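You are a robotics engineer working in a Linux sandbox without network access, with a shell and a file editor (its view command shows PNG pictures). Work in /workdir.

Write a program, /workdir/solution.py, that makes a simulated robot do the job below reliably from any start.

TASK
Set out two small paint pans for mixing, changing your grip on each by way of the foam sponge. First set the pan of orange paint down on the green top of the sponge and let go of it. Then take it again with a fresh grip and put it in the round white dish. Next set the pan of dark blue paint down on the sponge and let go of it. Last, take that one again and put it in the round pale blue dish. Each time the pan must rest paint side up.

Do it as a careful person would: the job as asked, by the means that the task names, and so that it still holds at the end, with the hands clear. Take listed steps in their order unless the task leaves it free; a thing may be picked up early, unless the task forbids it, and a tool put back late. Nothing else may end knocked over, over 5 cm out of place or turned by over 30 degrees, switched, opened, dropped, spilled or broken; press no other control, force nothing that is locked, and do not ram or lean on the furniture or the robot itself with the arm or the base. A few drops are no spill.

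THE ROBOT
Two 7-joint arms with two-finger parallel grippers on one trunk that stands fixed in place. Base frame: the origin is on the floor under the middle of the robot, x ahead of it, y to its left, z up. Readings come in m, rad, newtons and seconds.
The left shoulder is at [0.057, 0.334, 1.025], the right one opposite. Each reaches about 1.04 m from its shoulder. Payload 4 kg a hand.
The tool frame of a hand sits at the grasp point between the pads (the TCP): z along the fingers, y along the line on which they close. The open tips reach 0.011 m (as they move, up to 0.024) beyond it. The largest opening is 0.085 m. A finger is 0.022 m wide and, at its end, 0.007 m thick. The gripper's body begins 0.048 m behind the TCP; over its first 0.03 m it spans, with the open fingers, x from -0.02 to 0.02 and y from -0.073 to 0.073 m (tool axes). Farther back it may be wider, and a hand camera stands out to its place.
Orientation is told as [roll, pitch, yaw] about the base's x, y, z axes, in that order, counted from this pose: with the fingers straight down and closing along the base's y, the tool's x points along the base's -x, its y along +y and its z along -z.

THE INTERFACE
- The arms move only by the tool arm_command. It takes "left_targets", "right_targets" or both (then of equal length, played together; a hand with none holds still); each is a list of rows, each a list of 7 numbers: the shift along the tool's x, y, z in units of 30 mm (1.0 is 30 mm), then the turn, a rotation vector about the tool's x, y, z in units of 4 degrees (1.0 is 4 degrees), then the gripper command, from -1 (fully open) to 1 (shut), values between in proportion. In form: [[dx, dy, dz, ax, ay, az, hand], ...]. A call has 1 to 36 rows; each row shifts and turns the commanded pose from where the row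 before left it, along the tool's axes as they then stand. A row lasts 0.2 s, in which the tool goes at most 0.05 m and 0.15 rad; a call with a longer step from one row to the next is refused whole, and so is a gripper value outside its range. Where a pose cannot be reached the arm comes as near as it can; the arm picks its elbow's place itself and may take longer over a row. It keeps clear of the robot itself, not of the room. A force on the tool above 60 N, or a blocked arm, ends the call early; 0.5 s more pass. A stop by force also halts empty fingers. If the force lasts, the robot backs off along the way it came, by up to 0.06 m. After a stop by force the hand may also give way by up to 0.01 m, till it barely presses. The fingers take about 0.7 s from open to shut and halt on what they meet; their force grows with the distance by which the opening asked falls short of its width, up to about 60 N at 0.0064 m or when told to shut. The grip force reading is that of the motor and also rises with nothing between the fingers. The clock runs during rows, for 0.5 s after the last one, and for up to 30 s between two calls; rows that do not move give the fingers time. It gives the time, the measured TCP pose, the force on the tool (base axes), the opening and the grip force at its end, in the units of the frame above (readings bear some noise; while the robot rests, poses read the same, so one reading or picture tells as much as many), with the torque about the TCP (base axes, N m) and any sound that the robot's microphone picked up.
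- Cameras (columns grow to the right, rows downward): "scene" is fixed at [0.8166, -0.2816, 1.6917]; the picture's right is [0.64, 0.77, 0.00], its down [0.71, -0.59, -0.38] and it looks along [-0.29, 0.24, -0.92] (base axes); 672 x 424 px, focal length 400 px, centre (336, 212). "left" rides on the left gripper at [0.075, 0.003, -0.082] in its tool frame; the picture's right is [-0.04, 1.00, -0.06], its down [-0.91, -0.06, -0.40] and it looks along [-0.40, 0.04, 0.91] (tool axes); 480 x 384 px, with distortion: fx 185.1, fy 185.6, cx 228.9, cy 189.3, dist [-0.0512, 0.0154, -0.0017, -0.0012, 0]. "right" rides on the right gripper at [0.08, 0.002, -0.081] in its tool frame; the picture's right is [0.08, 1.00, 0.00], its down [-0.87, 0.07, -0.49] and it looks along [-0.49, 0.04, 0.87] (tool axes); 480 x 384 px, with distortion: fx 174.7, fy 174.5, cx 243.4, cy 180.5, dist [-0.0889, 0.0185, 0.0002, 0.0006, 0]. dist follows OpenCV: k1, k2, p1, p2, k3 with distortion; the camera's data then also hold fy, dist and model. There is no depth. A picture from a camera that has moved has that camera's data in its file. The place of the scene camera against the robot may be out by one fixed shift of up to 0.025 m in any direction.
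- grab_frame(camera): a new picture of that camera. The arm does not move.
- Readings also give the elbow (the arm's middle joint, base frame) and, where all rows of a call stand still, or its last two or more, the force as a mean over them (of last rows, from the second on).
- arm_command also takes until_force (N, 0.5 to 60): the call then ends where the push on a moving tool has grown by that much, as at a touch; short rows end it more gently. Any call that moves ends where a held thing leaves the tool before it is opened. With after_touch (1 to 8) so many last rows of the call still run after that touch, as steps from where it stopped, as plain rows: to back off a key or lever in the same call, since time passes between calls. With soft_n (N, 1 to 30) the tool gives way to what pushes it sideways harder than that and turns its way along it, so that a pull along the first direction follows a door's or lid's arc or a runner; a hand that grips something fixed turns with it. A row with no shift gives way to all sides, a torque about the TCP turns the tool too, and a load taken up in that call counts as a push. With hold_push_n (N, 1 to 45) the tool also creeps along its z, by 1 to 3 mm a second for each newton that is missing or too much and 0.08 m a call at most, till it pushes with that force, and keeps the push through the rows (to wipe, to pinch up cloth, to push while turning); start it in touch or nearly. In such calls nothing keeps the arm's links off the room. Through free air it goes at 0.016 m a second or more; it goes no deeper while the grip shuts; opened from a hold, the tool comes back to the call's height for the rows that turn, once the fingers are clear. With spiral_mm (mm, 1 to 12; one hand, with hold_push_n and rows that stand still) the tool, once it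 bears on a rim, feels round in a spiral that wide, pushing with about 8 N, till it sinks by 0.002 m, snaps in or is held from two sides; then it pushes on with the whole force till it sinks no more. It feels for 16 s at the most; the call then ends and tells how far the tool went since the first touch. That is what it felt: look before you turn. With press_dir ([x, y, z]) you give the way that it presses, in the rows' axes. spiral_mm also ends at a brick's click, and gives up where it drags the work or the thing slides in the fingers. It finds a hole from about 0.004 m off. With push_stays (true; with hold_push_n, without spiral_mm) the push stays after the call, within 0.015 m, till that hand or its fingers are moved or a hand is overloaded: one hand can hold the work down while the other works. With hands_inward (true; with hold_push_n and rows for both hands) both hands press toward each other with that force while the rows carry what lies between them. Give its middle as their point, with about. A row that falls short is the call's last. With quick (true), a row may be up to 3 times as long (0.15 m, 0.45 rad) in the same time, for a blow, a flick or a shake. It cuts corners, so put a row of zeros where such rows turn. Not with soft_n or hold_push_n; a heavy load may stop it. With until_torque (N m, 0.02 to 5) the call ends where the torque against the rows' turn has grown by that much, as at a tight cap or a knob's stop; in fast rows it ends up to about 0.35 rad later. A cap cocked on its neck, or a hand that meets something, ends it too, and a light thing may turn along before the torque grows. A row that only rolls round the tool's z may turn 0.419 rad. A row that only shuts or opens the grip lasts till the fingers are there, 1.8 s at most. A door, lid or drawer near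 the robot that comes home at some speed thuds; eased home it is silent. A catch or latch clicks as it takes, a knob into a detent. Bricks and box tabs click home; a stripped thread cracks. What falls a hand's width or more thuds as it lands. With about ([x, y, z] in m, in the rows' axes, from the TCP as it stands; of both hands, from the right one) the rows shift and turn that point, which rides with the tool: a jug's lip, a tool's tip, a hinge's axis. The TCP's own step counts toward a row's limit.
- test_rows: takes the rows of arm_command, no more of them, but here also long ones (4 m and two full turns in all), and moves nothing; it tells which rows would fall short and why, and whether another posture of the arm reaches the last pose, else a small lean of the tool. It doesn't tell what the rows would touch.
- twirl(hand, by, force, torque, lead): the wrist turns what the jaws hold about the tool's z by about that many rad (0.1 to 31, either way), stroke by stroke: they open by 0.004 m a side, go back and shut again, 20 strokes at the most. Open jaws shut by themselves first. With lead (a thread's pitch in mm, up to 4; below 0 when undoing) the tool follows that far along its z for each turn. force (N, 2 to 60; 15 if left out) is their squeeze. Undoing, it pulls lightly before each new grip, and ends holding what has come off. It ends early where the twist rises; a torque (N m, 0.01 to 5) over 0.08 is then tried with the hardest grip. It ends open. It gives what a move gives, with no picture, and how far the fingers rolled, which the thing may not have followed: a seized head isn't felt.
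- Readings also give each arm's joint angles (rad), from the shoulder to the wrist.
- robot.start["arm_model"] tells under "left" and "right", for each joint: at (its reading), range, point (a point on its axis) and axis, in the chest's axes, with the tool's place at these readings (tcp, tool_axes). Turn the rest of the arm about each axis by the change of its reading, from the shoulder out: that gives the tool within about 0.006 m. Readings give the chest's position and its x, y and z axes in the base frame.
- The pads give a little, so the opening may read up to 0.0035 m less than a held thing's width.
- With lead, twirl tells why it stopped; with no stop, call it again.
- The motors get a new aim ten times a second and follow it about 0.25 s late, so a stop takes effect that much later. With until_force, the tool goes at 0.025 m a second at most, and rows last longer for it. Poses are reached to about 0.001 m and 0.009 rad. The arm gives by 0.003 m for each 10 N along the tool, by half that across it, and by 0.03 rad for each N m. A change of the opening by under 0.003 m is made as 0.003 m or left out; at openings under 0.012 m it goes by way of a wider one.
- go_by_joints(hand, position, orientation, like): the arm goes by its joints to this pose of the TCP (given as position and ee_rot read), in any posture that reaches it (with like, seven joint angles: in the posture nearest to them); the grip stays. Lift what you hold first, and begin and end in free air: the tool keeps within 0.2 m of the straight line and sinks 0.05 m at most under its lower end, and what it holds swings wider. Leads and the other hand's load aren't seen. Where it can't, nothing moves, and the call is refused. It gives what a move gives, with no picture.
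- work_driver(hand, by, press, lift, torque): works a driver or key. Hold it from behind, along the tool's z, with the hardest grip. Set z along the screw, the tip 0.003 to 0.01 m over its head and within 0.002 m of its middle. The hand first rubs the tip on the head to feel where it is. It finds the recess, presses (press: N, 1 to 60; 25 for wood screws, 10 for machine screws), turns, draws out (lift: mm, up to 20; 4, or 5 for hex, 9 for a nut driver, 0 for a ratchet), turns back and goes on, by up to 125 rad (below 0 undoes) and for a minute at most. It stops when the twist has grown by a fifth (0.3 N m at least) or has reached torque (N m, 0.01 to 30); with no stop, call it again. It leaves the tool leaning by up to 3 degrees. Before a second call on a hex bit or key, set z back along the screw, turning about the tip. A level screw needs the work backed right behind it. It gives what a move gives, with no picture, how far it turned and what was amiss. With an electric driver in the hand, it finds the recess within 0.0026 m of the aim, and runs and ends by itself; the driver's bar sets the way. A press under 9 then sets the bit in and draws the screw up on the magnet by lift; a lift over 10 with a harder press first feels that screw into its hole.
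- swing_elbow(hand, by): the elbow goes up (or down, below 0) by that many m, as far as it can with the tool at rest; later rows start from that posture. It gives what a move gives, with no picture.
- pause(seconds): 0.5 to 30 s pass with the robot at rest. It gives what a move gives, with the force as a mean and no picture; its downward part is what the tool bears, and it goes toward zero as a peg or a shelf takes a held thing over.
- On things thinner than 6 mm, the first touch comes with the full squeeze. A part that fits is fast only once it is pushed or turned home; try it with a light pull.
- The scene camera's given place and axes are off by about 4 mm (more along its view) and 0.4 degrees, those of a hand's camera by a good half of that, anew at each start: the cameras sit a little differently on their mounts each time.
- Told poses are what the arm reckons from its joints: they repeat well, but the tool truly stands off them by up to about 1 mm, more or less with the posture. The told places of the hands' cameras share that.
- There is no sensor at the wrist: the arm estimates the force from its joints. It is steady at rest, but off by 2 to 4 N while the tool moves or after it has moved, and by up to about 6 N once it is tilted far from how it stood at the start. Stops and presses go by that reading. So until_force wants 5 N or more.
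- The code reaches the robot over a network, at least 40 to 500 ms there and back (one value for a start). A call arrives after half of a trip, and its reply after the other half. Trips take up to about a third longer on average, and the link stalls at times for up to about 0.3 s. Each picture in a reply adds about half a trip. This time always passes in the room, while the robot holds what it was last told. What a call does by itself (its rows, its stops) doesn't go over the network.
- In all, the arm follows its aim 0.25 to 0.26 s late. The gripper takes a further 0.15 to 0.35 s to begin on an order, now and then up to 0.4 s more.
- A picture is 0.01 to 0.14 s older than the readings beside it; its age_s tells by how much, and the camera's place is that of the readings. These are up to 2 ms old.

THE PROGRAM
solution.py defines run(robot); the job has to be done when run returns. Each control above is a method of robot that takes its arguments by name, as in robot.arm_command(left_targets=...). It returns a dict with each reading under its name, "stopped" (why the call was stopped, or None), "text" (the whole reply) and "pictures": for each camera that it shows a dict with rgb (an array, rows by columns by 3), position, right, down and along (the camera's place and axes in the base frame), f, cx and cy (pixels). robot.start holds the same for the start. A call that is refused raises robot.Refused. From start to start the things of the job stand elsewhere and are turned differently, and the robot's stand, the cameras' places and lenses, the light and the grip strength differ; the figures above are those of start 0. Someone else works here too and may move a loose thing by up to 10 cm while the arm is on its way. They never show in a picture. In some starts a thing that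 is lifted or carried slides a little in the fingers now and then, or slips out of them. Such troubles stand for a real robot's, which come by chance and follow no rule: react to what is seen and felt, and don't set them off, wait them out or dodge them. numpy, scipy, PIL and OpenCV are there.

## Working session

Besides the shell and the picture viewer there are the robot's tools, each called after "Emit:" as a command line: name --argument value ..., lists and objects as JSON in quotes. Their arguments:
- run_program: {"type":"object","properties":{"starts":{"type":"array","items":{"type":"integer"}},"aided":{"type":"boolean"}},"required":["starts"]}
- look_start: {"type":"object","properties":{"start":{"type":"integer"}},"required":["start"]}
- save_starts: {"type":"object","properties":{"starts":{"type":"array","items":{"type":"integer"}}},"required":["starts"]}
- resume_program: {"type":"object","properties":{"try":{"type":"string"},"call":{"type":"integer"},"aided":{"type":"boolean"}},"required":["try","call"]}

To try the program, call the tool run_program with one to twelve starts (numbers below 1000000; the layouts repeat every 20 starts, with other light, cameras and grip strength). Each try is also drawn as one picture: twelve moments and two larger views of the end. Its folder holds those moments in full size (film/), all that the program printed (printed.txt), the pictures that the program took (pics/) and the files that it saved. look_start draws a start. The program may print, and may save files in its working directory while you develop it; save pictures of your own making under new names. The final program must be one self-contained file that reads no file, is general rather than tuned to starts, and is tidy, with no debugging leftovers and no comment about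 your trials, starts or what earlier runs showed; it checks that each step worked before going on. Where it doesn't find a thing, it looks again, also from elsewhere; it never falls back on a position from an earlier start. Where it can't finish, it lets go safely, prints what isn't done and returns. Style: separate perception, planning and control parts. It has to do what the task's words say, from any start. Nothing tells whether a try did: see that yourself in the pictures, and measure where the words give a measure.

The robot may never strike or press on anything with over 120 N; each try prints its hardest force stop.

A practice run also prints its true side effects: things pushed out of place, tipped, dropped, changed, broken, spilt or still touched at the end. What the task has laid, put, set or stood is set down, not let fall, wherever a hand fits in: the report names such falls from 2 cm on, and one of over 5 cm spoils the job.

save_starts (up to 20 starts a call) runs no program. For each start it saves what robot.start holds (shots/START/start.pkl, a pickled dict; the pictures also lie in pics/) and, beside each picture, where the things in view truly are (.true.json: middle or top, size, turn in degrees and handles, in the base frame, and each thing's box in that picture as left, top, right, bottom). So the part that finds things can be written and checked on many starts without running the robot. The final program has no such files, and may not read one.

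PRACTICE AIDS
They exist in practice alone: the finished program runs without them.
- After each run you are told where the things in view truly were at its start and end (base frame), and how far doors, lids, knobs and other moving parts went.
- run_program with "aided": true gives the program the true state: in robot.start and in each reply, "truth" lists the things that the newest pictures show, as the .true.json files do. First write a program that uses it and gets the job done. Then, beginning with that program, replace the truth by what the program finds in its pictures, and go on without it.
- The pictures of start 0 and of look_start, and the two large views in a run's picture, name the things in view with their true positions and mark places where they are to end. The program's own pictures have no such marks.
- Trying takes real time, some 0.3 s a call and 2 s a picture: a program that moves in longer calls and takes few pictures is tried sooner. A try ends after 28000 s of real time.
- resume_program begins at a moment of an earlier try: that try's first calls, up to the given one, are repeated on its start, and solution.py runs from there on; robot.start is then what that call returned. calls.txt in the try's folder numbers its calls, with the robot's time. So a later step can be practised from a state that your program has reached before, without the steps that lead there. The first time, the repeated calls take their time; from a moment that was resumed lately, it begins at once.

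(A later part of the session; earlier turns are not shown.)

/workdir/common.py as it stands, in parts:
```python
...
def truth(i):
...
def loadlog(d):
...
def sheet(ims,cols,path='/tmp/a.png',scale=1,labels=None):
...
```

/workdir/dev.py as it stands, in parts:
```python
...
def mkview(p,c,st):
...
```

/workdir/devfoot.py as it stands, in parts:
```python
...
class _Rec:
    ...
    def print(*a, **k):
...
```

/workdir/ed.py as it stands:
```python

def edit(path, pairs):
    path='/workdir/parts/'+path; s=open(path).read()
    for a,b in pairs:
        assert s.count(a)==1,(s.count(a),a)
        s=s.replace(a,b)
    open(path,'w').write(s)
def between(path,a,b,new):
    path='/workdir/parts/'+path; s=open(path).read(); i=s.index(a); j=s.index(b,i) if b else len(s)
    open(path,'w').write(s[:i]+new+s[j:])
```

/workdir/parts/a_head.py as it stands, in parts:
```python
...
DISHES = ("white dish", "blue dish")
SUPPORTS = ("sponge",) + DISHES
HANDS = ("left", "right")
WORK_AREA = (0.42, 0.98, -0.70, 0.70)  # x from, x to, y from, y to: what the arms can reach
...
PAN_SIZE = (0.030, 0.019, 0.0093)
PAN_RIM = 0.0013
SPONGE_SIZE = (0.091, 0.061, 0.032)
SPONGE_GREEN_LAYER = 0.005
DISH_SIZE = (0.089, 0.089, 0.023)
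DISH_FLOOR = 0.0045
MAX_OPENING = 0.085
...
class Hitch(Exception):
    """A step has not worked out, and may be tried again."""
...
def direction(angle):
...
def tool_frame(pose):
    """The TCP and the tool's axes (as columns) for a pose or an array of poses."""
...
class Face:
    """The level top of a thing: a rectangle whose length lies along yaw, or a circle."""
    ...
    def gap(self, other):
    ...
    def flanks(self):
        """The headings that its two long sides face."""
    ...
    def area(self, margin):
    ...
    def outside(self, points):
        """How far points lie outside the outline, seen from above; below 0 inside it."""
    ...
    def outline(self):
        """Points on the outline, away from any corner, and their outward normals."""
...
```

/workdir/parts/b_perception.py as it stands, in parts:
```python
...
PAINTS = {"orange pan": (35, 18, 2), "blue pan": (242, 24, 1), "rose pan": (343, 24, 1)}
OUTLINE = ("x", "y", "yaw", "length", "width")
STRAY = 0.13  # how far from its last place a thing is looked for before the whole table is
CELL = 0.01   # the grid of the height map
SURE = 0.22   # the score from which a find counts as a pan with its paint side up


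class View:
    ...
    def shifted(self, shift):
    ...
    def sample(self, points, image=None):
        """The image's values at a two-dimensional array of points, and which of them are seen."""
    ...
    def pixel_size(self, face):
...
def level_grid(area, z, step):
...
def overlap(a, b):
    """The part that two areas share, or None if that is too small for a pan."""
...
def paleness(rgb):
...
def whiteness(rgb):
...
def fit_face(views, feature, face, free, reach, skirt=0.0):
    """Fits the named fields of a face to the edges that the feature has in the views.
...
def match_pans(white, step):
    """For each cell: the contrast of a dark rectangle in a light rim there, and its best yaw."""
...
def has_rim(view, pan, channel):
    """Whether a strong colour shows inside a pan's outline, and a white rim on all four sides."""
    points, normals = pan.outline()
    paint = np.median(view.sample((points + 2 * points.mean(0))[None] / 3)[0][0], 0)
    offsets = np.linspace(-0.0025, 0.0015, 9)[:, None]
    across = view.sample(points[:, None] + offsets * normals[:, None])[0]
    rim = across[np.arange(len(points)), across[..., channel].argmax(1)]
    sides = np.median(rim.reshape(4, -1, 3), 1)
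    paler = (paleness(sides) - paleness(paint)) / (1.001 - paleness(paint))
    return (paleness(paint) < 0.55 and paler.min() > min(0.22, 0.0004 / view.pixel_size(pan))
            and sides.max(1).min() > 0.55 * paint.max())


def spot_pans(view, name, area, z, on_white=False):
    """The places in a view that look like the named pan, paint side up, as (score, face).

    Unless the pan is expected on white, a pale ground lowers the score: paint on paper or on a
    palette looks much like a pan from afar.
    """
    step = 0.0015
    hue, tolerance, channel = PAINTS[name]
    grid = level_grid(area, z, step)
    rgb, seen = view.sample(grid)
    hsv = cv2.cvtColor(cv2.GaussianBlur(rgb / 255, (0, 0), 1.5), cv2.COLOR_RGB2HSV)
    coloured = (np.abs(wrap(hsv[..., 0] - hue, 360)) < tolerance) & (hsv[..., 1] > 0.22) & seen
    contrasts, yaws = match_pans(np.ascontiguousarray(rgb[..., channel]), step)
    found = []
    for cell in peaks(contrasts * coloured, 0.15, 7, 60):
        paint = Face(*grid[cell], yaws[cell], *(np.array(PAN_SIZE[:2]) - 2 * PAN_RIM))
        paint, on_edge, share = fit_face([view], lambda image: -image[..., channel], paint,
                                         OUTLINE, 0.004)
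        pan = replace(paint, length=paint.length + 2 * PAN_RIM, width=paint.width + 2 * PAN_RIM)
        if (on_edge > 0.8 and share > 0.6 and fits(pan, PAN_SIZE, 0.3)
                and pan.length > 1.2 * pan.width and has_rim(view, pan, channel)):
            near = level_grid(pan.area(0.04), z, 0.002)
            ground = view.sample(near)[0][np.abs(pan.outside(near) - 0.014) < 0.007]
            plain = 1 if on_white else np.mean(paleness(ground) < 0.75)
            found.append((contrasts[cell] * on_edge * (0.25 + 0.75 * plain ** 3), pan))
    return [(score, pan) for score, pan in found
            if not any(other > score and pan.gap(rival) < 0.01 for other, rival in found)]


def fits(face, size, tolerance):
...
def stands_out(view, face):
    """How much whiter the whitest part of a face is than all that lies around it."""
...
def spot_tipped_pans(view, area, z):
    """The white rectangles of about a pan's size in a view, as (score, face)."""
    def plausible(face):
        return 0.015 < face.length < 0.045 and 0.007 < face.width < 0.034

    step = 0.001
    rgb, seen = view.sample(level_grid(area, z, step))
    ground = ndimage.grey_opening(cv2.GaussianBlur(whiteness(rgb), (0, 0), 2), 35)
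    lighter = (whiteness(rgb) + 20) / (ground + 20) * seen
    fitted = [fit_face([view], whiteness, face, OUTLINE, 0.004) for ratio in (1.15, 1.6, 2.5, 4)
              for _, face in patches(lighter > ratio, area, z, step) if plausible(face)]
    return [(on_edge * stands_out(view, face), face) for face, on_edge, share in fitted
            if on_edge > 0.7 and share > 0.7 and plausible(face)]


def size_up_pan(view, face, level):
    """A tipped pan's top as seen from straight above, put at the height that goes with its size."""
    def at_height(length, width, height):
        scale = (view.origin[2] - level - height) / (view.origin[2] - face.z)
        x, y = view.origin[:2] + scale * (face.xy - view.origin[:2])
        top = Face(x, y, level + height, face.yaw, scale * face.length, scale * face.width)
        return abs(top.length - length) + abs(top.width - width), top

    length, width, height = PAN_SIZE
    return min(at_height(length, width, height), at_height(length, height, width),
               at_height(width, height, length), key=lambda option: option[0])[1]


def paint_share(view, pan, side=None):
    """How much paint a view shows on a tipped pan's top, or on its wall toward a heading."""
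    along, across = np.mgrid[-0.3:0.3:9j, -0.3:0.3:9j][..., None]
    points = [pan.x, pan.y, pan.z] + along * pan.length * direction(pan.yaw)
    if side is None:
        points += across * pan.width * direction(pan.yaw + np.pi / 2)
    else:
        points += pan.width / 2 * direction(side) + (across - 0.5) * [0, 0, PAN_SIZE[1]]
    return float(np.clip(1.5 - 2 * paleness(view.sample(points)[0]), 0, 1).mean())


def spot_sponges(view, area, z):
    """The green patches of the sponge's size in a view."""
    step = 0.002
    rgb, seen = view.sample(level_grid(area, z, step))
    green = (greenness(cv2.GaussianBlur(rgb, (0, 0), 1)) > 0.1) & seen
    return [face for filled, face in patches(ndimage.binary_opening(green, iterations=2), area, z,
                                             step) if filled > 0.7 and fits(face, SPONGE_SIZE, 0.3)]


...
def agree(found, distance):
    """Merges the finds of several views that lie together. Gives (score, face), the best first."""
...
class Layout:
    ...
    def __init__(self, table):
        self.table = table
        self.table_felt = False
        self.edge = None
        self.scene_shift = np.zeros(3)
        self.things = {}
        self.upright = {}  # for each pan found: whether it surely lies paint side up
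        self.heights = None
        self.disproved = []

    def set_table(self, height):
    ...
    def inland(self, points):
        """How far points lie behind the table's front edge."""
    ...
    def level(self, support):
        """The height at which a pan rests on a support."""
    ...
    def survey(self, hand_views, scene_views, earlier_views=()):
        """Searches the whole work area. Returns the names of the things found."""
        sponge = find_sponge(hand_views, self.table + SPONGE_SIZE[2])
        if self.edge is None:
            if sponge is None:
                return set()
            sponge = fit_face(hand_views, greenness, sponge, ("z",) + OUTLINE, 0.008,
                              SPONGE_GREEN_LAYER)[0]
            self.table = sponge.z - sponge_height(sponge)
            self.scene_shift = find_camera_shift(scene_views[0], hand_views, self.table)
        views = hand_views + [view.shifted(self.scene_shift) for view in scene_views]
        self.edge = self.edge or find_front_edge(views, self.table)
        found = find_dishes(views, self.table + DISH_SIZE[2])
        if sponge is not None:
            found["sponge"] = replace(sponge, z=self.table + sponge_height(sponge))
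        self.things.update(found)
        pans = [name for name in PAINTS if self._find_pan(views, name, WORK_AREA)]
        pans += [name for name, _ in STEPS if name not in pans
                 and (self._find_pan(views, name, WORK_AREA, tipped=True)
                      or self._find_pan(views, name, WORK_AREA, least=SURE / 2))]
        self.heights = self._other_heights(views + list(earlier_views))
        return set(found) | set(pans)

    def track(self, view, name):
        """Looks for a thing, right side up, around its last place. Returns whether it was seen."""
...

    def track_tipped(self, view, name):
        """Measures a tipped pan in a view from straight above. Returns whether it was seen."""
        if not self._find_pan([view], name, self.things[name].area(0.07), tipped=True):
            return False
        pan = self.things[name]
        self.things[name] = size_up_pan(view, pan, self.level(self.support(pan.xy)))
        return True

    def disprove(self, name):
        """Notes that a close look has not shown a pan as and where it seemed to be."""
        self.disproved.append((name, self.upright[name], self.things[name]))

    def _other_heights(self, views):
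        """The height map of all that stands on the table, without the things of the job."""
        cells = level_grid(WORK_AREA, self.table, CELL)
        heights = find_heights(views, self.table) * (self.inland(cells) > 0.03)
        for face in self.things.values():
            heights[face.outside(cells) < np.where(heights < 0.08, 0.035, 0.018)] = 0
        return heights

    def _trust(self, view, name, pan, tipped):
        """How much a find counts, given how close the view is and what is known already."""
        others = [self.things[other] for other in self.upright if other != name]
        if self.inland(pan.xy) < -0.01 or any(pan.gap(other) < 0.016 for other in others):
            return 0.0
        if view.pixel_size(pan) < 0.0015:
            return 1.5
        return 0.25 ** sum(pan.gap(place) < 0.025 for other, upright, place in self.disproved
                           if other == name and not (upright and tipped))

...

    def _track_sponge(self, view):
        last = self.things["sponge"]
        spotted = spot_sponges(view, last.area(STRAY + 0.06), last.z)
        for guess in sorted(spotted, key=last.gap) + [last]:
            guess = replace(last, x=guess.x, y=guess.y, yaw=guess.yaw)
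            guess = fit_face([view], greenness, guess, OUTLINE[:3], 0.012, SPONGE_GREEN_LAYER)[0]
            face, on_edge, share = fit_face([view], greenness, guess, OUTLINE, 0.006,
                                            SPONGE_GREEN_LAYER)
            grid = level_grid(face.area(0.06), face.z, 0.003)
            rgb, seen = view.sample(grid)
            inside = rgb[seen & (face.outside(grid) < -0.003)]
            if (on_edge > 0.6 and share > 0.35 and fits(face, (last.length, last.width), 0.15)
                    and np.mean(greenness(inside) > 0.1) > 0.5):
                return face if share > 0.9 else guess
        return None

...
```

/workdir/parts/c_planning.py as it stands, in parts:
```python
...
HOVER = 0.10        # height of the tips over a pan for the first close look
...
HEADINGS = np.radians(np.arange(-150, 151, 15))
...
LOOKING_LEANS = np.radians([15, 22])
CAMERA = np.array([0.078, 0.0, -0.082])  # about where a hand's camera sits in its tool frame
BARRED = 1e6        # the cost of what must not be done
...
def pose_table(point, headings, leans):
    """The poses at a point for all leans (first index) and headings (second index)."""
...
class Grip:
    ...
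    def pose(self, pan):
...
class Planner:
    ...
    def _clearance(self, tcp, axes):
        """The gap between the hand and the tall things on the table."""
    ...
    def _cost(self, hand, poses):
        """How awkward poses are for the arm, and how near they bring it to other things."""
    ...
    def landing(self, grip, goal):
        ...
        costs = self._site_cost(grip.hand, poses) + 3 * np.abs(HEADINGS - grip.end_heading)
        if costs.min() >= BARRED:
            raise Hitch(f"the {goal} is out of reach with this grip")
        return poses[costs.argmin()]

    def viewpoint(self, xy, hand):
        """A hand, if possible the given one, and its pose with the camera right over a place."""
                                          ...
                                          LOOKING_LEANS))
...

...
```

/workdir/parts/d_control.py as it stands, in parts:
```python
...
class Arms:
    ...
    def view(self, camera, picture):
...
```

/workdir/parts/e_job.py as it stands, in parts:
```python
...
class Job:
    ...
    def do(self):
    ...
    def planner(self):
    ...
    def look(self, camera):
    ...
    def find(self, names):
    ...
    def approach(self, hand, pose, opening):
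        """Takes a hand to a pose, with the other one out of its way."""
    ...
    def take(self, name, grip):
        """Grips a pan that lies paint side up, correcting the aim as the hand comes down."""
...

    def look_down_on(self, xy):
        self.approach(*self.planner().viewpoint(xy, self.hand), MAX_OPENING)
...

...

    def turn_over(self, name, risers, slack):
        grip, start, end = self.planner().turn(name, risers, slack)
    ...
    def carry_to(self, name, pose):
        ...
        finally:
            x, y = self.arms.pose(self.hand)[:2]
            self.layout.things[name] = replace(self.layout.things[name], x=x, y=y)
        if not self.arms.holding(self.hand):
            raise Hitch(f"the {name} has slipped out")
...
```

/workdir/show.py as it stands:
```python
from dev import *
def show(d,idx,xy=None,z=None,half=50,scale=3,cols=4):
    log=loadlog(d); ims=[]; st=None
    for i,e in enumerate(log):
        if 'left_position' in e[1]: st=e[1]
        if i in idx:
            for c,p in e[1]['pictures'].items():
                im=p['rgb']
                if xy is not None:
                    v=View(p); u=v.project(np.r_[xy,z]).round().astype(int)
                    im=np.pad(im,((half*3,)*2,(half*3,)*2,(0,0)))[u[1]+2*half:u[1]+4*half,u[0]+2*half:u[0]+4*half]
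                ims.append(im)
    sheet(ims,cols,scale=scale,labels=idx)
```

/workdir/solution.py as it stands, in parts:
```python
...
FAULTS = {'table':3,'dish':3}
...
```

View /tmp/a1.png

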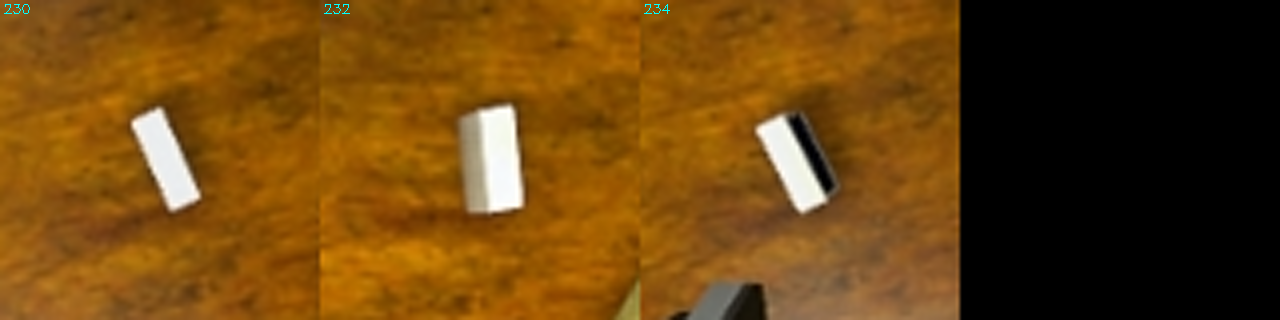

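```bash
cd /workdir && python3 -c "
from show import *
import shutil
show('runs/015_start30',[102,104,109],cols=3,scale=1.2); shutil.copy('/tmp/a.png','/tmp/a1.png')
"; sed -n '/FAULT: dish/,$p' runs/015_start34/out.txt | sed -n '1,50p' | cut -c1-260 ; echo; tac runs/015_start35/out.txt | sed '/FAULT: table/q' | tac | sed -n 1,40p | cut -c1-260
```

```text
HITCH FAULT: dish
173  r t 355.2 n 1 [ 0.611 -0.055  0.772] h105 l63 F2 w 0.0265 gf0   [('gamb', [0.609, -0.05, 0.731], -97.0, 90)]
174  r t 357.7 n 8 [ 0.609 -0.046  0.788] h105 l15 F1 w 0.0265 gf0   
HITCH Bringing the orange pan to the white dish: rig
175 draw_back<let_go r t 359.0 n 3 [ 0.612 -0.06   0.844] h105 l15 F2 w 0.0265 gf0   
176 pic spot<find right
     track sponge [0.7017, 0.0258, 0.7484, 2.3286, 0.0879, 0.0588]
     track white dish [0.6017, -0.058, 0.741, 0.0, 0.0871, 0.0845]
     track blue dish False
     track orange pan False
177 pic spot<find scene
     track blue dish [0.6625, -0.3227, 0.741, 0.0, 0.0878, 0.089]
     track orange pan False
178 pic spot<find left
     track orange pan False
179 survey<find l t 365.4 n 17 [0.617 0.26  1.024] h0 l15 F2 w 0.0851 gf0   
179 survey<find r t 365.4 n 17 [ 0.618 -0.26   1.024] h-0 l15 F2 w 0.0851 gf0   
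180 pic survey<find left
181 pic survey<find right
182 pic survey<find scene
SURVEY 0.7180 {'orange pan': False, 'blue pan': True, 'rose pan': True} {'rose pan': [0.7413, 0.1849], 'white dish': [0.6085, -0.055], 'orange pan': [0.8778, -0.1238], 'blue pan': [0.732, 0.2705], 'blue dish': [0.6617, -0.3143], 'sponge': [0.7101, 0.0258]}
183 travel<park<approach<look_down_on<set_upright l t 381.8 n 8 [0.497 0.44  1.023] h0 l15 F1 w 0.0851 gf0   
184 travel<approach<look_down_on<set_upright r t 384.8 n 11 [ 0.836 -0.123  0.844] h0 l22 F1 w 0.0851 gf0   
185 pic look_down_on<set_upright right
     track orange pan False
     TIPPED orange pan False
HITCH Bringing the orange pan to the white dish: the orange pan is not where it was seen
186 pic spot<find right
     track sponge False
     track white dish False
     track blue dish False
     track orange pan False
187 pic spot<find scene
     track sponge [0.709, 0.0249, 0.7484, 2.3293, 0.0895, 0.0612]
     track white dish [0.6083, -0.0595, 0.741, 0.0, 0.0876, 0.089]
     track blue dish False
     track orange pan False
188 pic spot<find left
     track blue dish False
     track orange pan False
189 survey<find l t 389.8 n 10 [0.616 0.259 1.024] h0 l15 F3 w 0.0851 gf0   
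189 survey<find r t 389.8 n 10 [ 0.616 -0.26   1.022] h0 l16 F0 w 0.0851 gf0   
190 pic survey<find left
191 pic survey<find right
192 pic survey<find scene
SURVEY 0.7180 {'orange pan': False, 'blue pan': True, 'rose pan': True} {'rose pan': [0.7413, 0.185], 'white dish': [0.6088, -0.0544], 'orange pan': [0.8583, -0.16], 'blue pan': [0.732, 0.2705], 'blue dish': [0.6621, -0.3134], 'sponge': [0.7099, 0.0261]}
193 travel<park<approach<look_down_on<set_upright l t 406.5 n 8 [0.498 0.441 1.024] h-0 l15 F1 w 0.0851 gf0   
194 travel<approach<look_down_on<set_upright r t 409.6 n 11 [ 0.819 -0.15   0.845] h-15 l22 F1 w 0.0851 gf0   
195 pic look_down_on<set_upright right
     track orange pan False

HITCH FAULT: table
106  l t 207.0 n 1 [ 0.609 -0.061  0.864] h30 l63 F2 w 0.028 gf0   [('gamb', [0.671, 0.034, 0.802], -179.0, 180)]
107  l t 209.6 n 9 [ 0.618 -0.056  0.877] h30 l8 F1 w 0.028 gf0   
HITCH Bringing the orange pan to the sponge: rig
108 draw_back<let_go l t 210.8 n 3 [ 0.612 -0.059  0.923] h30 l8 F3 w 0.028 gf0   
109 pic spot<find left
     track sponge [0.6065, 0.0541, 0.8312, 2.6867, 0.0953, 0.0646]
     track white dish False
     track blue dish [0.6848, -0.4451, 0.8203, 0.0, 0.096, 0.0979]
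     track orange pan False
110 pic spot<find scene
     track white dish [0.5621, -0.2855, 0.8203, 0.0, 0.0967, 0.0979]
     track orange pan False
111 pic spot<find right
     track orange pan False
112 survey<find l t 215.7 n 14 [0.616 0.26  1.104] h0 l15 F3 w 0.0848 gf0   
112 survey<find r t 215.7 n 14 [ 0.616 -0.26   1.103] h0 l15 F1 w 0.0851 gf0   
113 pic survey<find left
114 pic survey<find right
115 pic survey<find scene
SURVEY 0.7973 {'orange pan': False, 'blue pan': True, 'rose pan': True} {'orange pan': [0.8252, -0.2441], 'blue dish': [0.6893, -0.4446], 'rose pan': [0.7868, 0.1216], 'sponge': [0.6077, 0.0562], 'blue pan': [0.7667, 0.266], 'white dish': [0.5611, -0.2851]}
116 travel<park<approach<look_down_on<set_upright l t 235.4 n 8 [0.498 0.44  1.104] h0 l15 F2 w 0.0848 gf0   
117 travel<approach<look_down_on<set_upright r t 238.3 n 7 [ 0.772 -0.244  0.924] h0 l15 F1 w 0.0851 gf0   
118 pic look_down_on<set_upright right
     track orange pan False
     TIPPED orange pan [0.8309, -0.2545, 0.8163, 3.0311, 0.0355, 0.007]
119 travel<approach<look_down_on<set_upright r t 240.4 n 1 [ 0.777 -0.254  0.923] h0 l15 F1 w 0.0851 gf0   
120 pic look_down_on<set_upright right
     track orange pan False
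     TIPPED orange pan False
HITCH Bringing the orange pan to the sponge: the orange pan is not where it was seen
121 pic spot<find right
     track sponge False
     track white dish False
     track blue dish False
     track orange pan False
122 pic spot<find scene
     track sponge [0.6106, 0.059, 0.8325, 2.6837, 0.0937, 0.0615]
     track white dish [0.5621, -0.2853, 0.8203, 0.0, 0.0967, 0.0979]
     track blue dish False
```

View /tmp/a1.png

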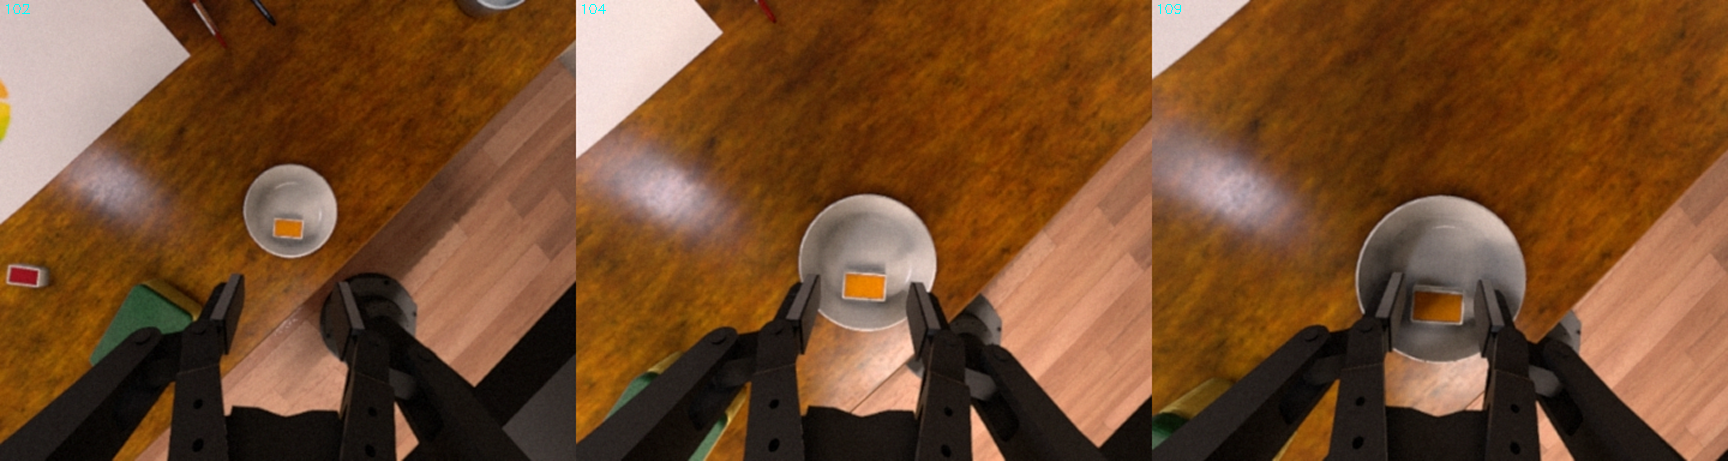

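```bash
cd /workdir && python3 -c "
from show import *
import shutil
show('runs/015_start34',[176,177,180,181],xy=(.609,-.05),z=.731,half=50,scale=3.5); a=cv2.imread('/tmp/a.png')
show('runs/015_start35',[109,110,113,114],xy=(.671,.034),z=.802,half=50,scale=3.5); b=cv2.imread('/tmp/a.png')
cv2.imwrite('/tmp/a1.png',np.vstack([a,b]))
"
```

```text
(no output)
```

View /tmp/a1.png

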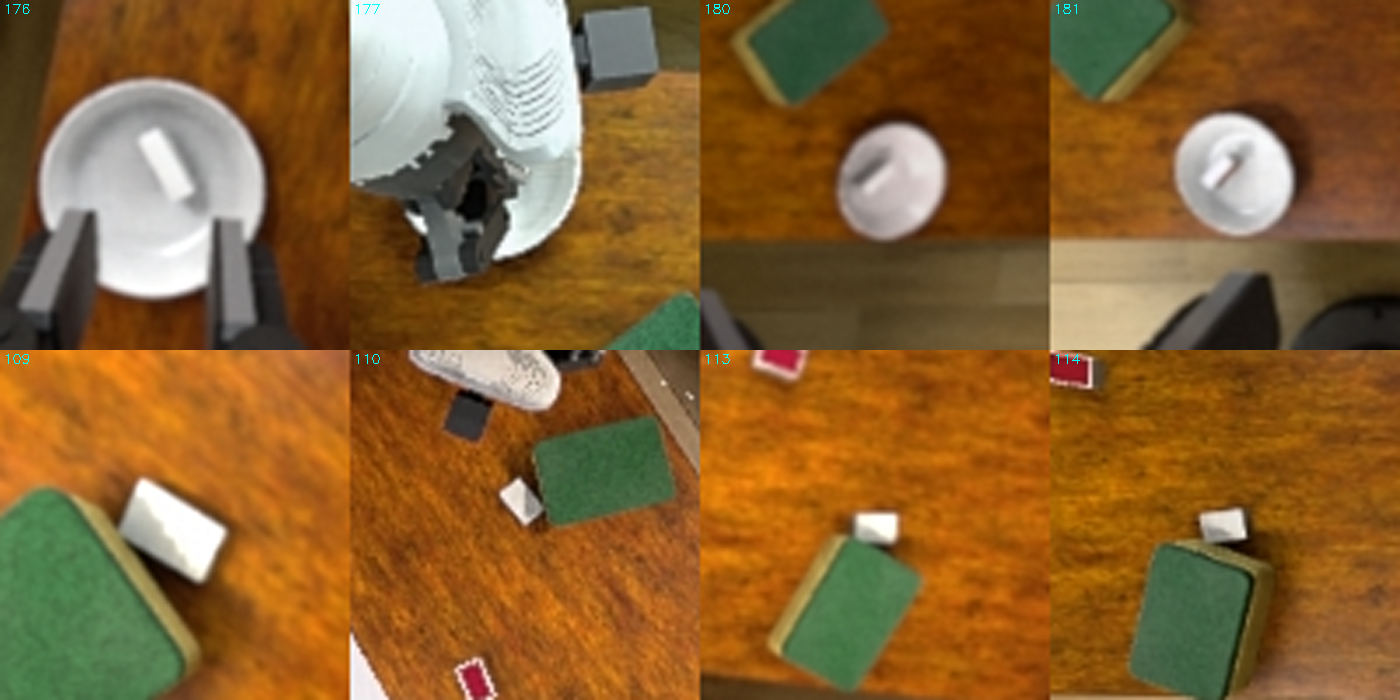

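```bash
cd /workdir && cat > t15.py <<'E'
from dev import *
def views(d,idx):
    log=loadlog(d); st=None; out=[]
    for i,e in enumerate(log):
        if 'left_position' in e[1]: st=e[1]
        if i in idx:
            for c,p in e[1]['pictures'].items():
                v=mkview(p,c,st); out.append((v.shifted(e[2]['shift']) if c=='scene' else v,e[2]))
    return out
if __name__=='__main__':
  for d,idx,xy in (('runs/015_start35',[109,110,113,114,115],(.671,.034)),('runs/015_start34',[176,180,181,182],(.609,-.05))):
    for v,L in views(d,idx):
        f=spot_tipped_pans(v,WORK_AREA,L['table']+.0093)
        print([(round(float(s),2),np.round([q.x,q.y,q.length,q.width],3).tolist()) for s,q in sorted(f,key=lambda a:-a[0]) if s>.1 or np.linalg.norm(q.xy-xy)<.02][:7])
    print()
E
python3 t15.py; cat t11.py
```

```text
[(0.64, [0.669, 0.033, 0.032, 0.02]), (0.64, [0.669, 0.033, 0.032, 0.02]), (0.64, [0.669, 0.033, 0.032, 0.02]), (0.21, [0.576, 0.124, 0.036, 0.015])]
[(0.78, [0.767, 0.266, 0.035, 0.023]), (0.78, [0.767, 0.266, 0.035, 0.023]), (0.78, [0.767, 0.266, 0.035, 0.023]), (0.72, [0.787, 0.122, 0.034, 0.023]), (0.72, [0.787, 0.122, 0.034, 0.023]), (0.67, [0.673, 0.038, 0.032, 0.021]), (0.67, [0.673, 0.038, 0.032, 0.021])]
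[(0.82, [0.825, -0.244, 0.04, 0.009]), (0.82, [0.825, -0.244, 0.04, 0.009]), (0.81, [0.825, -0.244, 0.04, 0.008]), (0.8, [0.784, 0.122, 0.036, 0.025]), (0.8, [0.784, 0.122, 0.036, 0.025]), (0.8, [0.784, 0.122, 0.036, 0.025]), (0.65, [0.67, 0.037, 0.032, 0.021])]
[(0.84, [0.763, 0.26, 0.042, 0.026]), (0.79, [0.784, 0.119, 0.035, 0.023]), (0.79, [0.784, 0.119, 0.034, 0.023]), (0.76, [0.762, 0.262, 0.037, 0.026]), (0.67, [0.671, 0.033, 0.031, 0.02]), (0.66, [0.671, 0.033, 0.031, 0.021]), (0.66, [0.671, 0.033, 0.031, 0.02])]
[(0.78, [0.767, 0.266, 0.035, 0.023]), (0.78, [0.767, 0.266, 0.035, 0.023]), (0.78, [0.767, 0.266, 0.035, 0.023]), (0.71, [0.787, 0.121, 0.034, 0.023]), (0.71, [0.787, 0.122, 0.034, 0.023]), (0.66, [0.673, 0.038, 0.032, 0.021]), (0.66, [0.673, 0.038, 0.033, 0.021])]

[(0.81, [0.732, 0.183, 0.037, 0.02]), (0.81, [0.732, 0.183, 0.037, 0.02]), (0.81, [0.732, 0.183, 0.037, 0.02]), (0.81, [0.732, 0.183, 0.037, 0.02])]
[(0.79, [0.74, 0.186, 0.033, 0.024]), (0.79, [0.74, 0.186, 0.033, 0.024]), (0.79, [0.74, 0.186, 0.033, 0.024]), (0.78, [0.878, -0.124, 0.036, 0.009]), (0.77, [0.878, -0.124, 0.036, 0.009]), (0.68, [0.731, 0.27, 0.034, 0.024]), (0.68, [0.731, 0.271, 0.034, 0.024])]
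[(0.76, [0.743, 0.183, 0.037, 0.025]), (0.76, [0.743, 0.183, 0.036, 0.025]), (0.76, [0.743, 0.183, 0.036, 0.025]), (0.72, [0.734, 0.27, 0.034, 0.026]), (0.6, [0.883, -0.136, 0.033, 0.008])]
[(0.79, [0.732, 0.27, 0.03, 0.02]), (0.79, [0.732, 0.27, 0.03, 0.02]), (0.79, [0.732, 0.27, 0.03, 0.02]), (0.79, [0.732, 0.27, 0.03, 0.02]), (0.77, [0.741, 0.185, 0.031, 0.02]), (0.77, [0.741, 0.185, 0.03, 0.02]), (0.77, [0.741, 0.185, 0.031, 0.02])]

from dev import *
from multiprocessing import Pool
cv2.setNumThreads(1)
def one(d):
    out=[]
    try: log=loadlog(d)
    except Exception: return out
    T={}
    for e in log:
        tag,s=e[:2]
        if 'left_position' in s: st=s
        for t in s.get('truth',[]):
            if 'pan' in t['name']: T[t['name']]=t
        if len(e)<3 or e[2]['edge'] is None: continue
        c=tag.split()[-1]; v=mkview(s['pictures'][c],c,st)
        if c=='scene': v=v.shifted(e[2]['shift'])
        L=Layout(e[2]['table']); L.edge=e[2]['edge']; L.things={n:Face(**f) for n,f in e[2]['things'].items()}
        fs=agree([(s_,f) for s_,f in L._on_supports(lambda v,r,z,su:spot_tipped_pans(v,r,z),[v],WORK_AREA)],1e-9)
        fs=[(s_,f) for s_,f in fs if not any(o>s_ and f.gap(g)<.01 for o,g in fs)]
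        for s_,f in fs:
            near=[t for t in T.values() if np.hypot(f.x-t['centre'][0],f.y-t['centre'][1])<.018]
            if near and near[0]['tilt']<20 or any(f.gap(g)<.018 for n,g in L.things.items() if n=='rose pan') or max(st['left_grip_force'],st['right_grip_force'])>6: continue
            out.append((bool(near),s_,d[-2:]+c[0],v.sample(level_grid(f.area(.04),f.z,.0007))[0][:114,:114].astype(np.uint8)))
    return out
if __name__=='__main__':
    R=sum(Pool(2).map(one,sorted(sum([glob.glob(f'runs/{a}*') for a in sys.argv[1:]],[])),1),[])
    bad=sorted([r for r in R if not r[0]],key=lambda r:-r[1]); good=sorted([r for r in R if r[0]],key=lambda r:r[1])
    print(len(bad),len(good)); L=bad[:48]+good[:24]
    sheet([r[3] for r in L],12,labels=['%s%.2f %s'%('+' if r[0] else '-',r[1],r[2]) for r in L])
```

```bash
cd /workdir && cp -r parts parts_v2 && cat > t16.py <<'E'
from t15 import *
v,L=views('runs/015_start30',[109])[0]
pan=Face(**L['things']['orange pan']); step=.0015
grid=level_grid(pan.area(.05),pan.z,step); rgb,seen=v.sample(grid)
c,y=match_pans(np.ascontiguousarray(rgb[...,2]),step); cell=np.unravel_index(c.argmax(),c.shape); print(c.max(),grid[cell])
paint=Face(*grid[cell],y[cell],*(np.array(PAN_SIZE[:2])-2*PAN_RIM))
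paint,on,sh=fit_face([v],lambda im:-im[...,2],paint,OUTLINE,.004); print(paint,on,sh)
pan=replace(paint,length=paint.length+2*PAN_RIM,width=paint.width+2*PAN_RIM)
points,normals=pan.outline()
p=np.median(v.sample((points+2*points.mean(0))[None]/3)[0][0],0)
ac=v.sample(points[:,None]+np.linspace(-.0025,.0015,9)[:,None]*normals[:,None])[0]
rim=ac[np.arange(32),ac[...,2].argmax(1)]; print(p,np.median(rim.reshape(4,-1,3),1), has_rim(v,pan,2))
E
python3 t16.py; python3 - <<'E'
import sys; sys.path.insert(0,'/workdir')
from common import *
seen={}
for i in range(40):
    for t in truth(i): seen.setdefault(t['name'],[]).append(t['size'])
for n,s in seen.items():
    if np.max(s)<.09: print(n,len(s),np.min(s,0),np.max(s,0))
E
```

```text
0.6623397 [ 0.64897089 -0.08490364  0.78950809]
Face(x=0.6493459265388375, y=-0.08285322596603331, z=np.float64(0.7895080898637556), yaw=0.1354621924201998, length=0.023327832257928057, width=0.014836904633125687, circle=False) 0.6875 1.0
[91.80078   41.671875   4.3691406] [[ 87.62695    42.703125    6.6123047]
 [ 88.97754    57.37207    36.307617 ]
 [101.70361    70.745605   47.452637 ]
 [104.78516    51.361816    5.616211 ]] FalseTraceback (most recent call last):
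  File "<stdin>", line 5, in <module>
KeyError: 'size'
```

```bash
cd /workdir && sed -i 's/c,y=match_pans(np.ascontiguousarray(rgb\[...,2\]),step);/c,y=match_pans(np.ascontiguousarray(rgb[...,2]),step); c=c*(pan.outside(grid)<0);/' t16.py && python3 t16.py; python3 - <<'E'
import sys; sys.path.insert(0,'/workdir')
from common import *
print(truth(0)[0].keys())
seen={}
for i in range(40):
    for t in truth(i):
        k=[k for k in t if 'size' in k]
        if k: seen.setdefault(t['name'],[]).append(t[k[0]])
for n,s in seen.items():
    if np.max(s)<.09: print(n,len(s),np.min(s,0),np.max(s,0))
E
```

```text
0.57052445 [ 0.59647089 -0.03090364  0.78950809]
Face(x=0.5978646507136842, y=-0.031084946954503537, z=np.float64(0.7895080898637556), yaw=0.6950020996455152, length=0.027637290500394478, width=0.01713368765812829, circle=False) 1.0 0.96875
[128.49805    66.359375    0.3881836] [[ 68.742676  53.512207  42.82129 ]
 [135.99414  116.893555 104.862305]
 [176.42383  146.05176  124.76953 ]
 [118.19971  102.875     92.19873 ]] False
dict_keys(['name', 'centre', 'size', 'yaw', 'tilt', 'foot_top_z', 'box'])
gamboge pan 40 [0.018 0.028 0.008] [0.02  0.032 0.01 ]
ultramarine pan 40 [0.018 0.028 0.008] [0.02  0.032 0.01 ]
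permanent rose pan 36 [0.018 0.028 0.008] [0.02  0.032 0.01 ]
```

```bash
cd /workdir && python3 - <<'E'
from ed import *
edit('a_head.py',[("PAN_RIM = 0.0013\n","PAN_RIM = 0.0013\nTIPPED_SIZES = np.take(PAN_SIZE, [(0, 1, 2), (0, 2, 1), (1, 2, 0)])  # upside down, on a side, on end\n")])
edit('b_perception.py',[
("""    paler = (paleness(sides) - paleness(paint)) / (1.001 - paleness(paint))
    return (paleness(paint) < 0.55 and paler.min() > min(0.22, 0.0004 / view.pixel_size(pan))
            and sides.max(1).min() > 0.55 * paint.max())
""","""    paler = (paleness(sides) - paleness(paint)) / (1.001 - paleness(paint))
    pixel = view.pixel_size(pan)
    return (paleness(paint) < 0.55 and paler.min() > min(0.22, 0.0004 / pixel)
            and sides.max(1).min() > min(0.55, 400 * pixel) * paint.max())


def distinct(found):
    \"\"\"Of finds that lie together, only the best.\"\"\"
    kept = []
    for score, face in sorted(found, key=lambda find: -find[0]):
        if all(face.gap(other) > 0.01 for _, other in kept):
            kept.append((score, face))
    return kept
"""),
("""    return [(score, pan) for score, pan in found
            if not any(other > score and pan.gap(rival) < 0.01 for other, rival in found)]
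""","    return distinct(found)\n"),
("""    return [(on_edge * stands_out(view, face), face) for face, on_edge, share in fitted
            if on_edge > 0.7 and share > 0.7 and plausible(face)]
""","""    return distinct([(on_edge * stands_out(view, face), face) for face, on_edge, share in fitted
                     if on_edge > 0.7 and share > 0.7 and plausible(face)])


def spot_tipped_in_dish(view, dish, floor):
    \"\"\"A tipped pan's top in a dish, where only a faint shade around it sets it off; else None.\"\"\"
    white = np.log(whiteness(view.rgb) + 20)
    best, pan = 0.02, None
    for (length, width, height), yaw in product(TIPPED_SIZES, np.arange(24) * np.pi / 24):
        points, normals = Face(0, 0, 0, yaw, length, width).outline()
        cells = level_grid(dish.area(0.03), floor + height, 0.0015)
        cells = cells[dish.outside(cells) < -0.017]
        inner, outer = (view.sample(cells[:, None] + points + offset * normals, white)[0]
                        for offset in (-0.002, 0.003))
        contrasts = np.maximum((inner - outer).reshape(-1, 4, 8).mean(-1), 0).prod(-1) ** 0.25
        if contrasts.max() > best:
            best, pan = contrasts.max(), Face(*cells[contrasts.argmax()], yaw, length, width)
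    return pan
"""),
])
between('b_perception.py','def size_up_pan','def spot_sponges','''def size_up_pan(view, face, level):
    """A tipped pan's top as seen from straight above, put at the height that goes with its size.

    Gives None if the face has the size of none of a pan's faces.
    """
    options = []
    for length, width, height in TIPPED_SIZES + [GLARE, GLARE, 0]:
        scale = (view.origin[2] - level - height) / (view.origin[2] - face.z)
        x, y = view.origin[:2] + scale * (face.xy - view.origin[:2])
        top = Face(x, y, level + height, face.yaw, scale * face.length, scale * face.width)
        if fits(top, (length, width), 0.22):
            options.append((abs(top.length - length) + abs(top.width - width), top))
    return min(options, key=lambda option: option[0], default=(0, None))[1]


def paint_share(view, pan, side=None):
    """How much paint a view shows on a tipped pan's top, or on its wall toward a heading."""
    along, across = np.mgrid[-0.3:0.3:9j, -0.3:0.3:9j][..., None]
    points = [pan.x, pan.y, pan.z] + along * pan.length * direction(pan.yaw)
    if side is None:
        points += across * pan.width * direction(pan.yaw + np.pi / 2)
    else:
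        points += pan.width / 2 * direction(side) + (across - 0.5) * [0, 0, PAN_SIZE[1]]
    plastic = whiteness(view.sample(level_grid(pan.area(0.015), pan.z, 0.001))[0]).max()
    return float(np.clip(1.2 - 3 * whiteness(view.sample(points)[0]) / plastic, 0, 1).mean())


''')
E
grep -h TIPPED runs/0{09,10,11,12,13,14}*/out.txt | sort | uniq | head -20
```

```text
     TIPPED blue pan [0.6613, 0.4731, 0.8184, 0.2786, 0.0331, 0.0212]
     TIPPED blue pan [0.7057, 0.3275, 0.8173, 2.4285, 0.0332, 0.0214]
     TIPPED orange pan [0.6559, 0.0372, 0.8181, 1.7899, 0.0327, 0.0114]
     TIPPED orange pan [0.751, 0.0451, 0.8023, 2.0825, 0.0349, 0.022]
```

```bash
cd /workdir && python3 - <<'E'
from ed import *
edit('b_perception.py',[
("SURE = 0.22   # the score from which a find counts as a pan with its paint side up\n",
 "SURE = 0.22   # the score from which a find counts as a pan with its paint side up\nGLARE = 0.0015  # how much larger than it is a white face looks\n"),
("""        self.heights = None
        self.disproved = []
""","""        self.last_sure = {}  # for each pan found: where it was last held or clearly seen
        self.disproved = []
        self.heights = None
        self.clutter = None  # the places where other things lay at first
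"""),
("""                 and (self._find_pan(views, name, WORK_AREA, tipped=True)
                      or self._find_pan(views, name, WORK_AREA, least=SURE / 2))]
        self.heights = self._other_heights(views + list(earlier_views))
""","""                 and (self._find_tipped(views, name)
                      or self._find_pan(views, name, WORK_AREA, least=SURE / 2))]
        self.heights = self._other_heights(views + list(earlier_views))
        if self.clutter is None:
            self.clutter = level_grid(WORK_AREA, self.table, CELL)[self.heights > 0]
"""),
])
between('b_perception.py','    def track_tipped','    def disprove','''    def track_tipped(self, view, name):
        """Measures a tipped pan in a view from straight above. Returns whether it was seen."""
        last = self.things[name]
        support = self.support(last.xy)
        if support in DISHES:
            self.track(view, support)
            finds = [(1.0, spot_tipped_in_dish(view, self.things[support], self.level(support)))]
        else:
            finds = [(score, size_up_pan(view, face, self.level(self.support(face.xy))))
                     for score, face in self._finds([view], name, last.area(0.07), tipped=True)]
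        if not self._take_best(name, [find for find in finds if find[1]], tipped=True):
            return False
        self.last_sure[name] = self.things[name]
        return True

    def carried(self, name, xy):
        self.things[name] = self.last_sure[name] = replace(self.things[name], x=xy[0], y=xy[1])

''')
between('b_perception.py','    def _trust','    def _track_sponge','''    def _trust(self, name, pan, tipped, close=False):
        """How much a find counts, given what is known already."""
        others = [self.things[other] for other in self.upright if other != name]
        if self.inland(pan.xy) < -0.01 or any(pan.gap(other) < 0.016 for other in others):
            return 0.0
        old = tipped and self.clutter is not None and np.any(pan.outside(self.clutter) < 0.005)
        doubts = sum(pan.gap(place) < 0.025 for other, upright, place in self.disproved
                     if other == name and not (upright and tipped))
        return (1.5 if close else 0.25 ** doubts) * (0.25 if old else 1)

    def _finds(self, views, name, area, tipped):
        """All that looks like the pan in an area, whatever it lies on, as (score, face)."""
        finds = []
        for support in ["table"] + [other for other in SUPPORTS if other in self.things]:
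            region = area if support == "table" else overlap(area, self.things[support].area(0.06))
            z = self.level(support) + PAN_SIZE[2]
            for view in views if region else ():
                spotted = (spot_tipped_pans(view, region, z) if tipped
                           else spot_pans(view, name, region, z, on_white=support in DISHES))
                finds += [(score * self._trust(name, pan, tipped, view.pixel_size(pan) < 0.0015),
                           pan) for score, pan in spotted if self.support(pan.xy) == support]
        return finds

    def _take_best(self, name, finds, tipped, least=SURE):
        """Takes the likeliest of the finds for the pan. Returns whether there is one."""
        def rating(find):
            score, pan = find
            gap = pan.gap(self.last_sure[name]) if name in self.last_sure else np.inf
            return score * (1 + np.exp(-gap / 0.06)) * (1 + 0.3 * (self.support(pan.xy) != "table"))

        finds = [find for find in finds if find[0] > least]
        if finds:
            score, self.things[name] = max(finds, key=rating)
            self.upright[name] = score > SURE and not tipped
            if self.upright[name]:
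                self.last_sure[name] = self.things[name]
        return bool(finds)

    def _find_pan(self, views, name, area, least=SURE):
        return self._take_best(name, self._finds(views, name, area, False), False, least)

    def _find_tipped(self, views, name):
        """From afar a tipped pan does not show in a dish, so each dish nearby is a guess, too."""
        finds = agree(self._finds(views, name, WORK_AREA, tipped=True), 0.015)
        last = self.last_sure.get(name)
        for dish in filter(None, map(self.things.get, DISHES)):
            if last and dish.gap(last) < STRAY:
                guess = replace(last, x=dish.x, y=dish.y)
                finds.append((0.5 * self._trust(name, guess, tipped=True), guess))
        return self._take_best(name, finds, tipped=True)

''')
edit('e_job.py',[
("""            x, y = self.arms.pose(self.hand)[:2]
            self.layout.things[name] = replace(self.layout.things[name], x=x, y=y)
""","""            self.layout.carried(name, self.arms.pose(self.hand))
"""),
])
E
cat >> devfault.py <<'E'
ATTEMPTS = 10 + sum(FAULTS.values())
E
cat > t17.py <<'E'
from t15 import *
v,L=views('runs/015_start34',[176])[0]
t=time.time(); print(spot_tipped_in_dish(v,Face(**L['things']['white dish']),L['table']+DISH_FLOOR),time.time()-t)
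pan=Face(0.6763, 0.1819, 0.7929, 0.2171, 0.0314, 0.0109)
V=views('runs/015_start33',[230,232,234])
print(paint_share(V[0][0],pan),[paint_share(v,pan,s) for (v,_),s in zip(V[1:],pan.flanks())])
pan=Face(0.6667, 0.3054, 0.7927, 2.8837, 0.0317, 0.0109)
V=views('runs/015_start33',[70,72,74])
print(paint_share(V[0][0],pan),[paint_share(v,pan,s) for (v,_),s in zip(V[1:],pan.flanks())])
E
python3 t17.py; grep -B2 -A3 TIPPED runs/013_start28/out.txt | cut -c1-150;  ./build.sh dev "{'dish':6}"
```

```text
Face(x=np.float64(0.6341250697555342), y=np.float64(-0.04599914697957255), z=np.float64(0.7318263835202529), yaw=np.float64(1.7016960206944713), length=np.float64(0.03), width=np.float64(0.019), circle=False) 0.2621290683746338
0.0 [0.06139185279607773, 0.7936913967132568]
0.0 [0.29152560234069824, 0.3196950852870941]
7 pic look_down_on<set_upright left
     track orange pan False
     TIPPED orange pan [0.751, 0.0451, 0.8023, 2.0825, 0.0349, 0.022]
JUDGE ([], 0.0)
TURN left 0.057 ([0.751, 0.045, 0.794], [29.0, 25.0]) ([0.69, 0.26, 0.794], [-90.0, 25.0])
8 travel<approach<turn_over<set_upright l t 101.8 n 11 [0.71  0.023 0.922] h30 l25 F3 w 0.0572 gf0   
parts/a_head.py: 27
1590 solution.py
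```

```bash
cd /workdir && cat > t18.py <<'E'
from t15 import *
import re
ims=[];labs=[]
for d in sorted(sum([glob.glob(f'runs/{a}*') for a in sys.argv[1:]],[])):
    log=loadlog(d); st=None; k=0
    for i,e in enumerate(log):
        if 'left_position' in e[1]: st=e[1]
        if e[0].startswith('pic look_down_on<judge_turn'):
            c=e[0].split()[-1]; v=mkview(e[1]['pictures'][c],c,st)
            pan=[Face(**f) for n,f in e[2]['things'].items() if n in PAINTS and f['width']<.015][0]
            side=pan.flanks()[k%2]; k+=1
            along, across = np.mgrid[-1:1:120j, -1:1:80j][..., None]
            pts=[pan.x,pan.y,pan.z]+along*pan.length*direction(pan.yaw)+pan.width/2*direction(side)+(across-.5)*[0,0,PAN_SIZE[1]]
            im=np.ascontiguousarray(v.sample(pts)[0].astype(np.uint8).transpose(1,0,2)[::-1]); cv2.rectangle(im,(42,28),(78,52),(0,255,0))
            ims.append(im); labs.append('%s %.2f'%(d[-2:],paint_share(v,pan,side)))
sheet(ims,10,labels=labs,scale=1.2)
E
python3 t18.py 011 015
```

```text
(no output)
```

View /tmp/a.png

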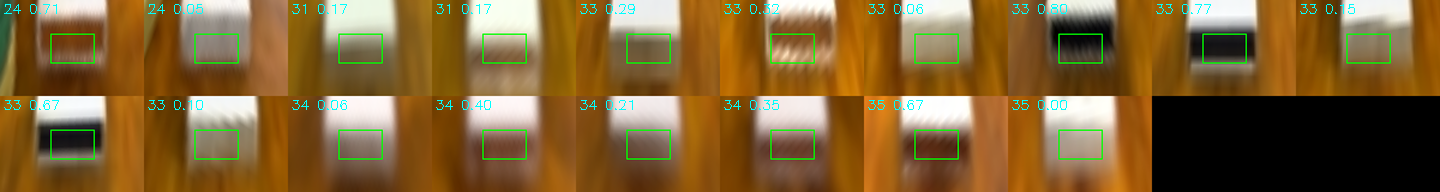

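```bash
cd /workdir && python3 - <<'E'
from ed import *
edit('a_head.py',[("TIPPED_SIZES = np.take(PAN_SIZE, [(0, 1, 2), (0, 2, 1), (1, 2, 0)])  # upside down, on a side, on end\n","TIPPED_SIZES = np.take(PAN_SIZE, [(0, 1, 2), (0, 2, 1), (1, 2, 0)])  # on its top, a side, an end\n")])
edit('b_perception.py',[
("""        contrasts = np.maximum((inner - outer).reshape(-1, 4, 8).mean(-1), 0).prod(-1) ** 0.25
""","""        sides = np.tanh((inner - outer) / 0.15).reshape(-1, 4, 8).mean(-1)
        contrasts = np.maximum(sides, 0).prod(-1) ** 0.25
"""),("best, pan = 0.02, None","best, pan = 0.15, None")])
between('c_planning.py','    def viewpoint','        if costs.min() >= BARRED:\n            raise Hitch("no camera','''    def viewpoint(self, xy, hand, side=None):
        """A hand, if possible the given one, and its pose for looking at a place: from straight
        above, or at a slant from the given side, past the fingers."""
        poses = np.concatenate(pose_table((0, 0, self.layout.table + HOVER), HEADINGS,
                                          LOOKING_LEANS))
        tcp, axes = tool_frame(poses)
        poses[:, :2] = xy - (tcp + axes @ CAMERA)[:, :2]
        costs = np.array([np.full(len(poses), 5.0 * (other != hand)) for other in HANDS])
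        if side is not None:
            poses[:, :3] += 0.16 * direction(side)
            costs += 10 * np.cos(poses[:, 3] - side) ** 2
        costs += [self._cost(other, poses) for other in HANDS]
        costs += BARRED * (self._clearance(*tool_frame(poses)) < 0.01)
''')
between('e_job.py','    def look_down_on','    def turn_over','''    def look_at(self, pan, side=None):
        self.approach(*self.planner().viewpoint(pan.xy, self.hand, side), MAX_OPENING)
        return self.look(self.hand)

    def set_upright(self, name):
        """In any doubt, looks straight down on a pan, and turns it till its paint side is up."""
        layout = self.layout
        for _ in range(ATTEMPTS):
            if layout.upright[name]:
                return
            try:
                view = self.look_at(layout.things[name])
                if not (layout.track(view, name) or layout.track_tipped(view, name)):
                    raise Hitch(f"the {name} is not where it was seen")
            except Hitch:
                layout.disprove(name)
                raise
            pan = layout.things[name]
            if not layout.upright[name] and np.linalg.norm(pan.xy - view.origin[:2]) < 0.012:
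                self.turn_over(name, *self.judge_turn(pan, view))
        raise Hitch(f"the {name} does not come to lie paint side up")

    def judge_turn(self, pan, view):
        """The headings of a tipped pan's sides that may come up, and by how much less than a
        quarter turn will still do."""
        if paint_share(view, pan) > 0.3:
            return [], 0.0  # It leans on something, and falls flat once it stands free.
        if pan.width > (PAN_SIZE[1] + PAN_SIZE[2]) / 2:
            return pan.flanks(), 0.25
        return [max(pan.flanks(), key=lambda side: self.paint_toward(pan, side))], 0.6

    def paint_toward(self, pan, side):
        """How much paint a pan shows toward a heading; a middle value if that cannot be seen."""
        try:
            return paint_share(self.look_at(pan, side), pan, side)
        except Hitch:
            return 0.45

''')
E
python3 t17.py; ./build.sh dev "{'dish':6}"
```

```text
Face(x=np.float64(0.6041250697555353), y=np.float64(-0.04449914697957255), z=np.float64(0.7415263835202529), yaw=np.float64(2.356194490192345), length=np.float64(0.03), width=np.float64(0.0093), circle=False) 0.271700382232666
0.0 [0.06139185279607773, 0.7936913967132568]
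0.0 [0.29152560234069824, 0.3196950852870941]
1601 solution.py
```

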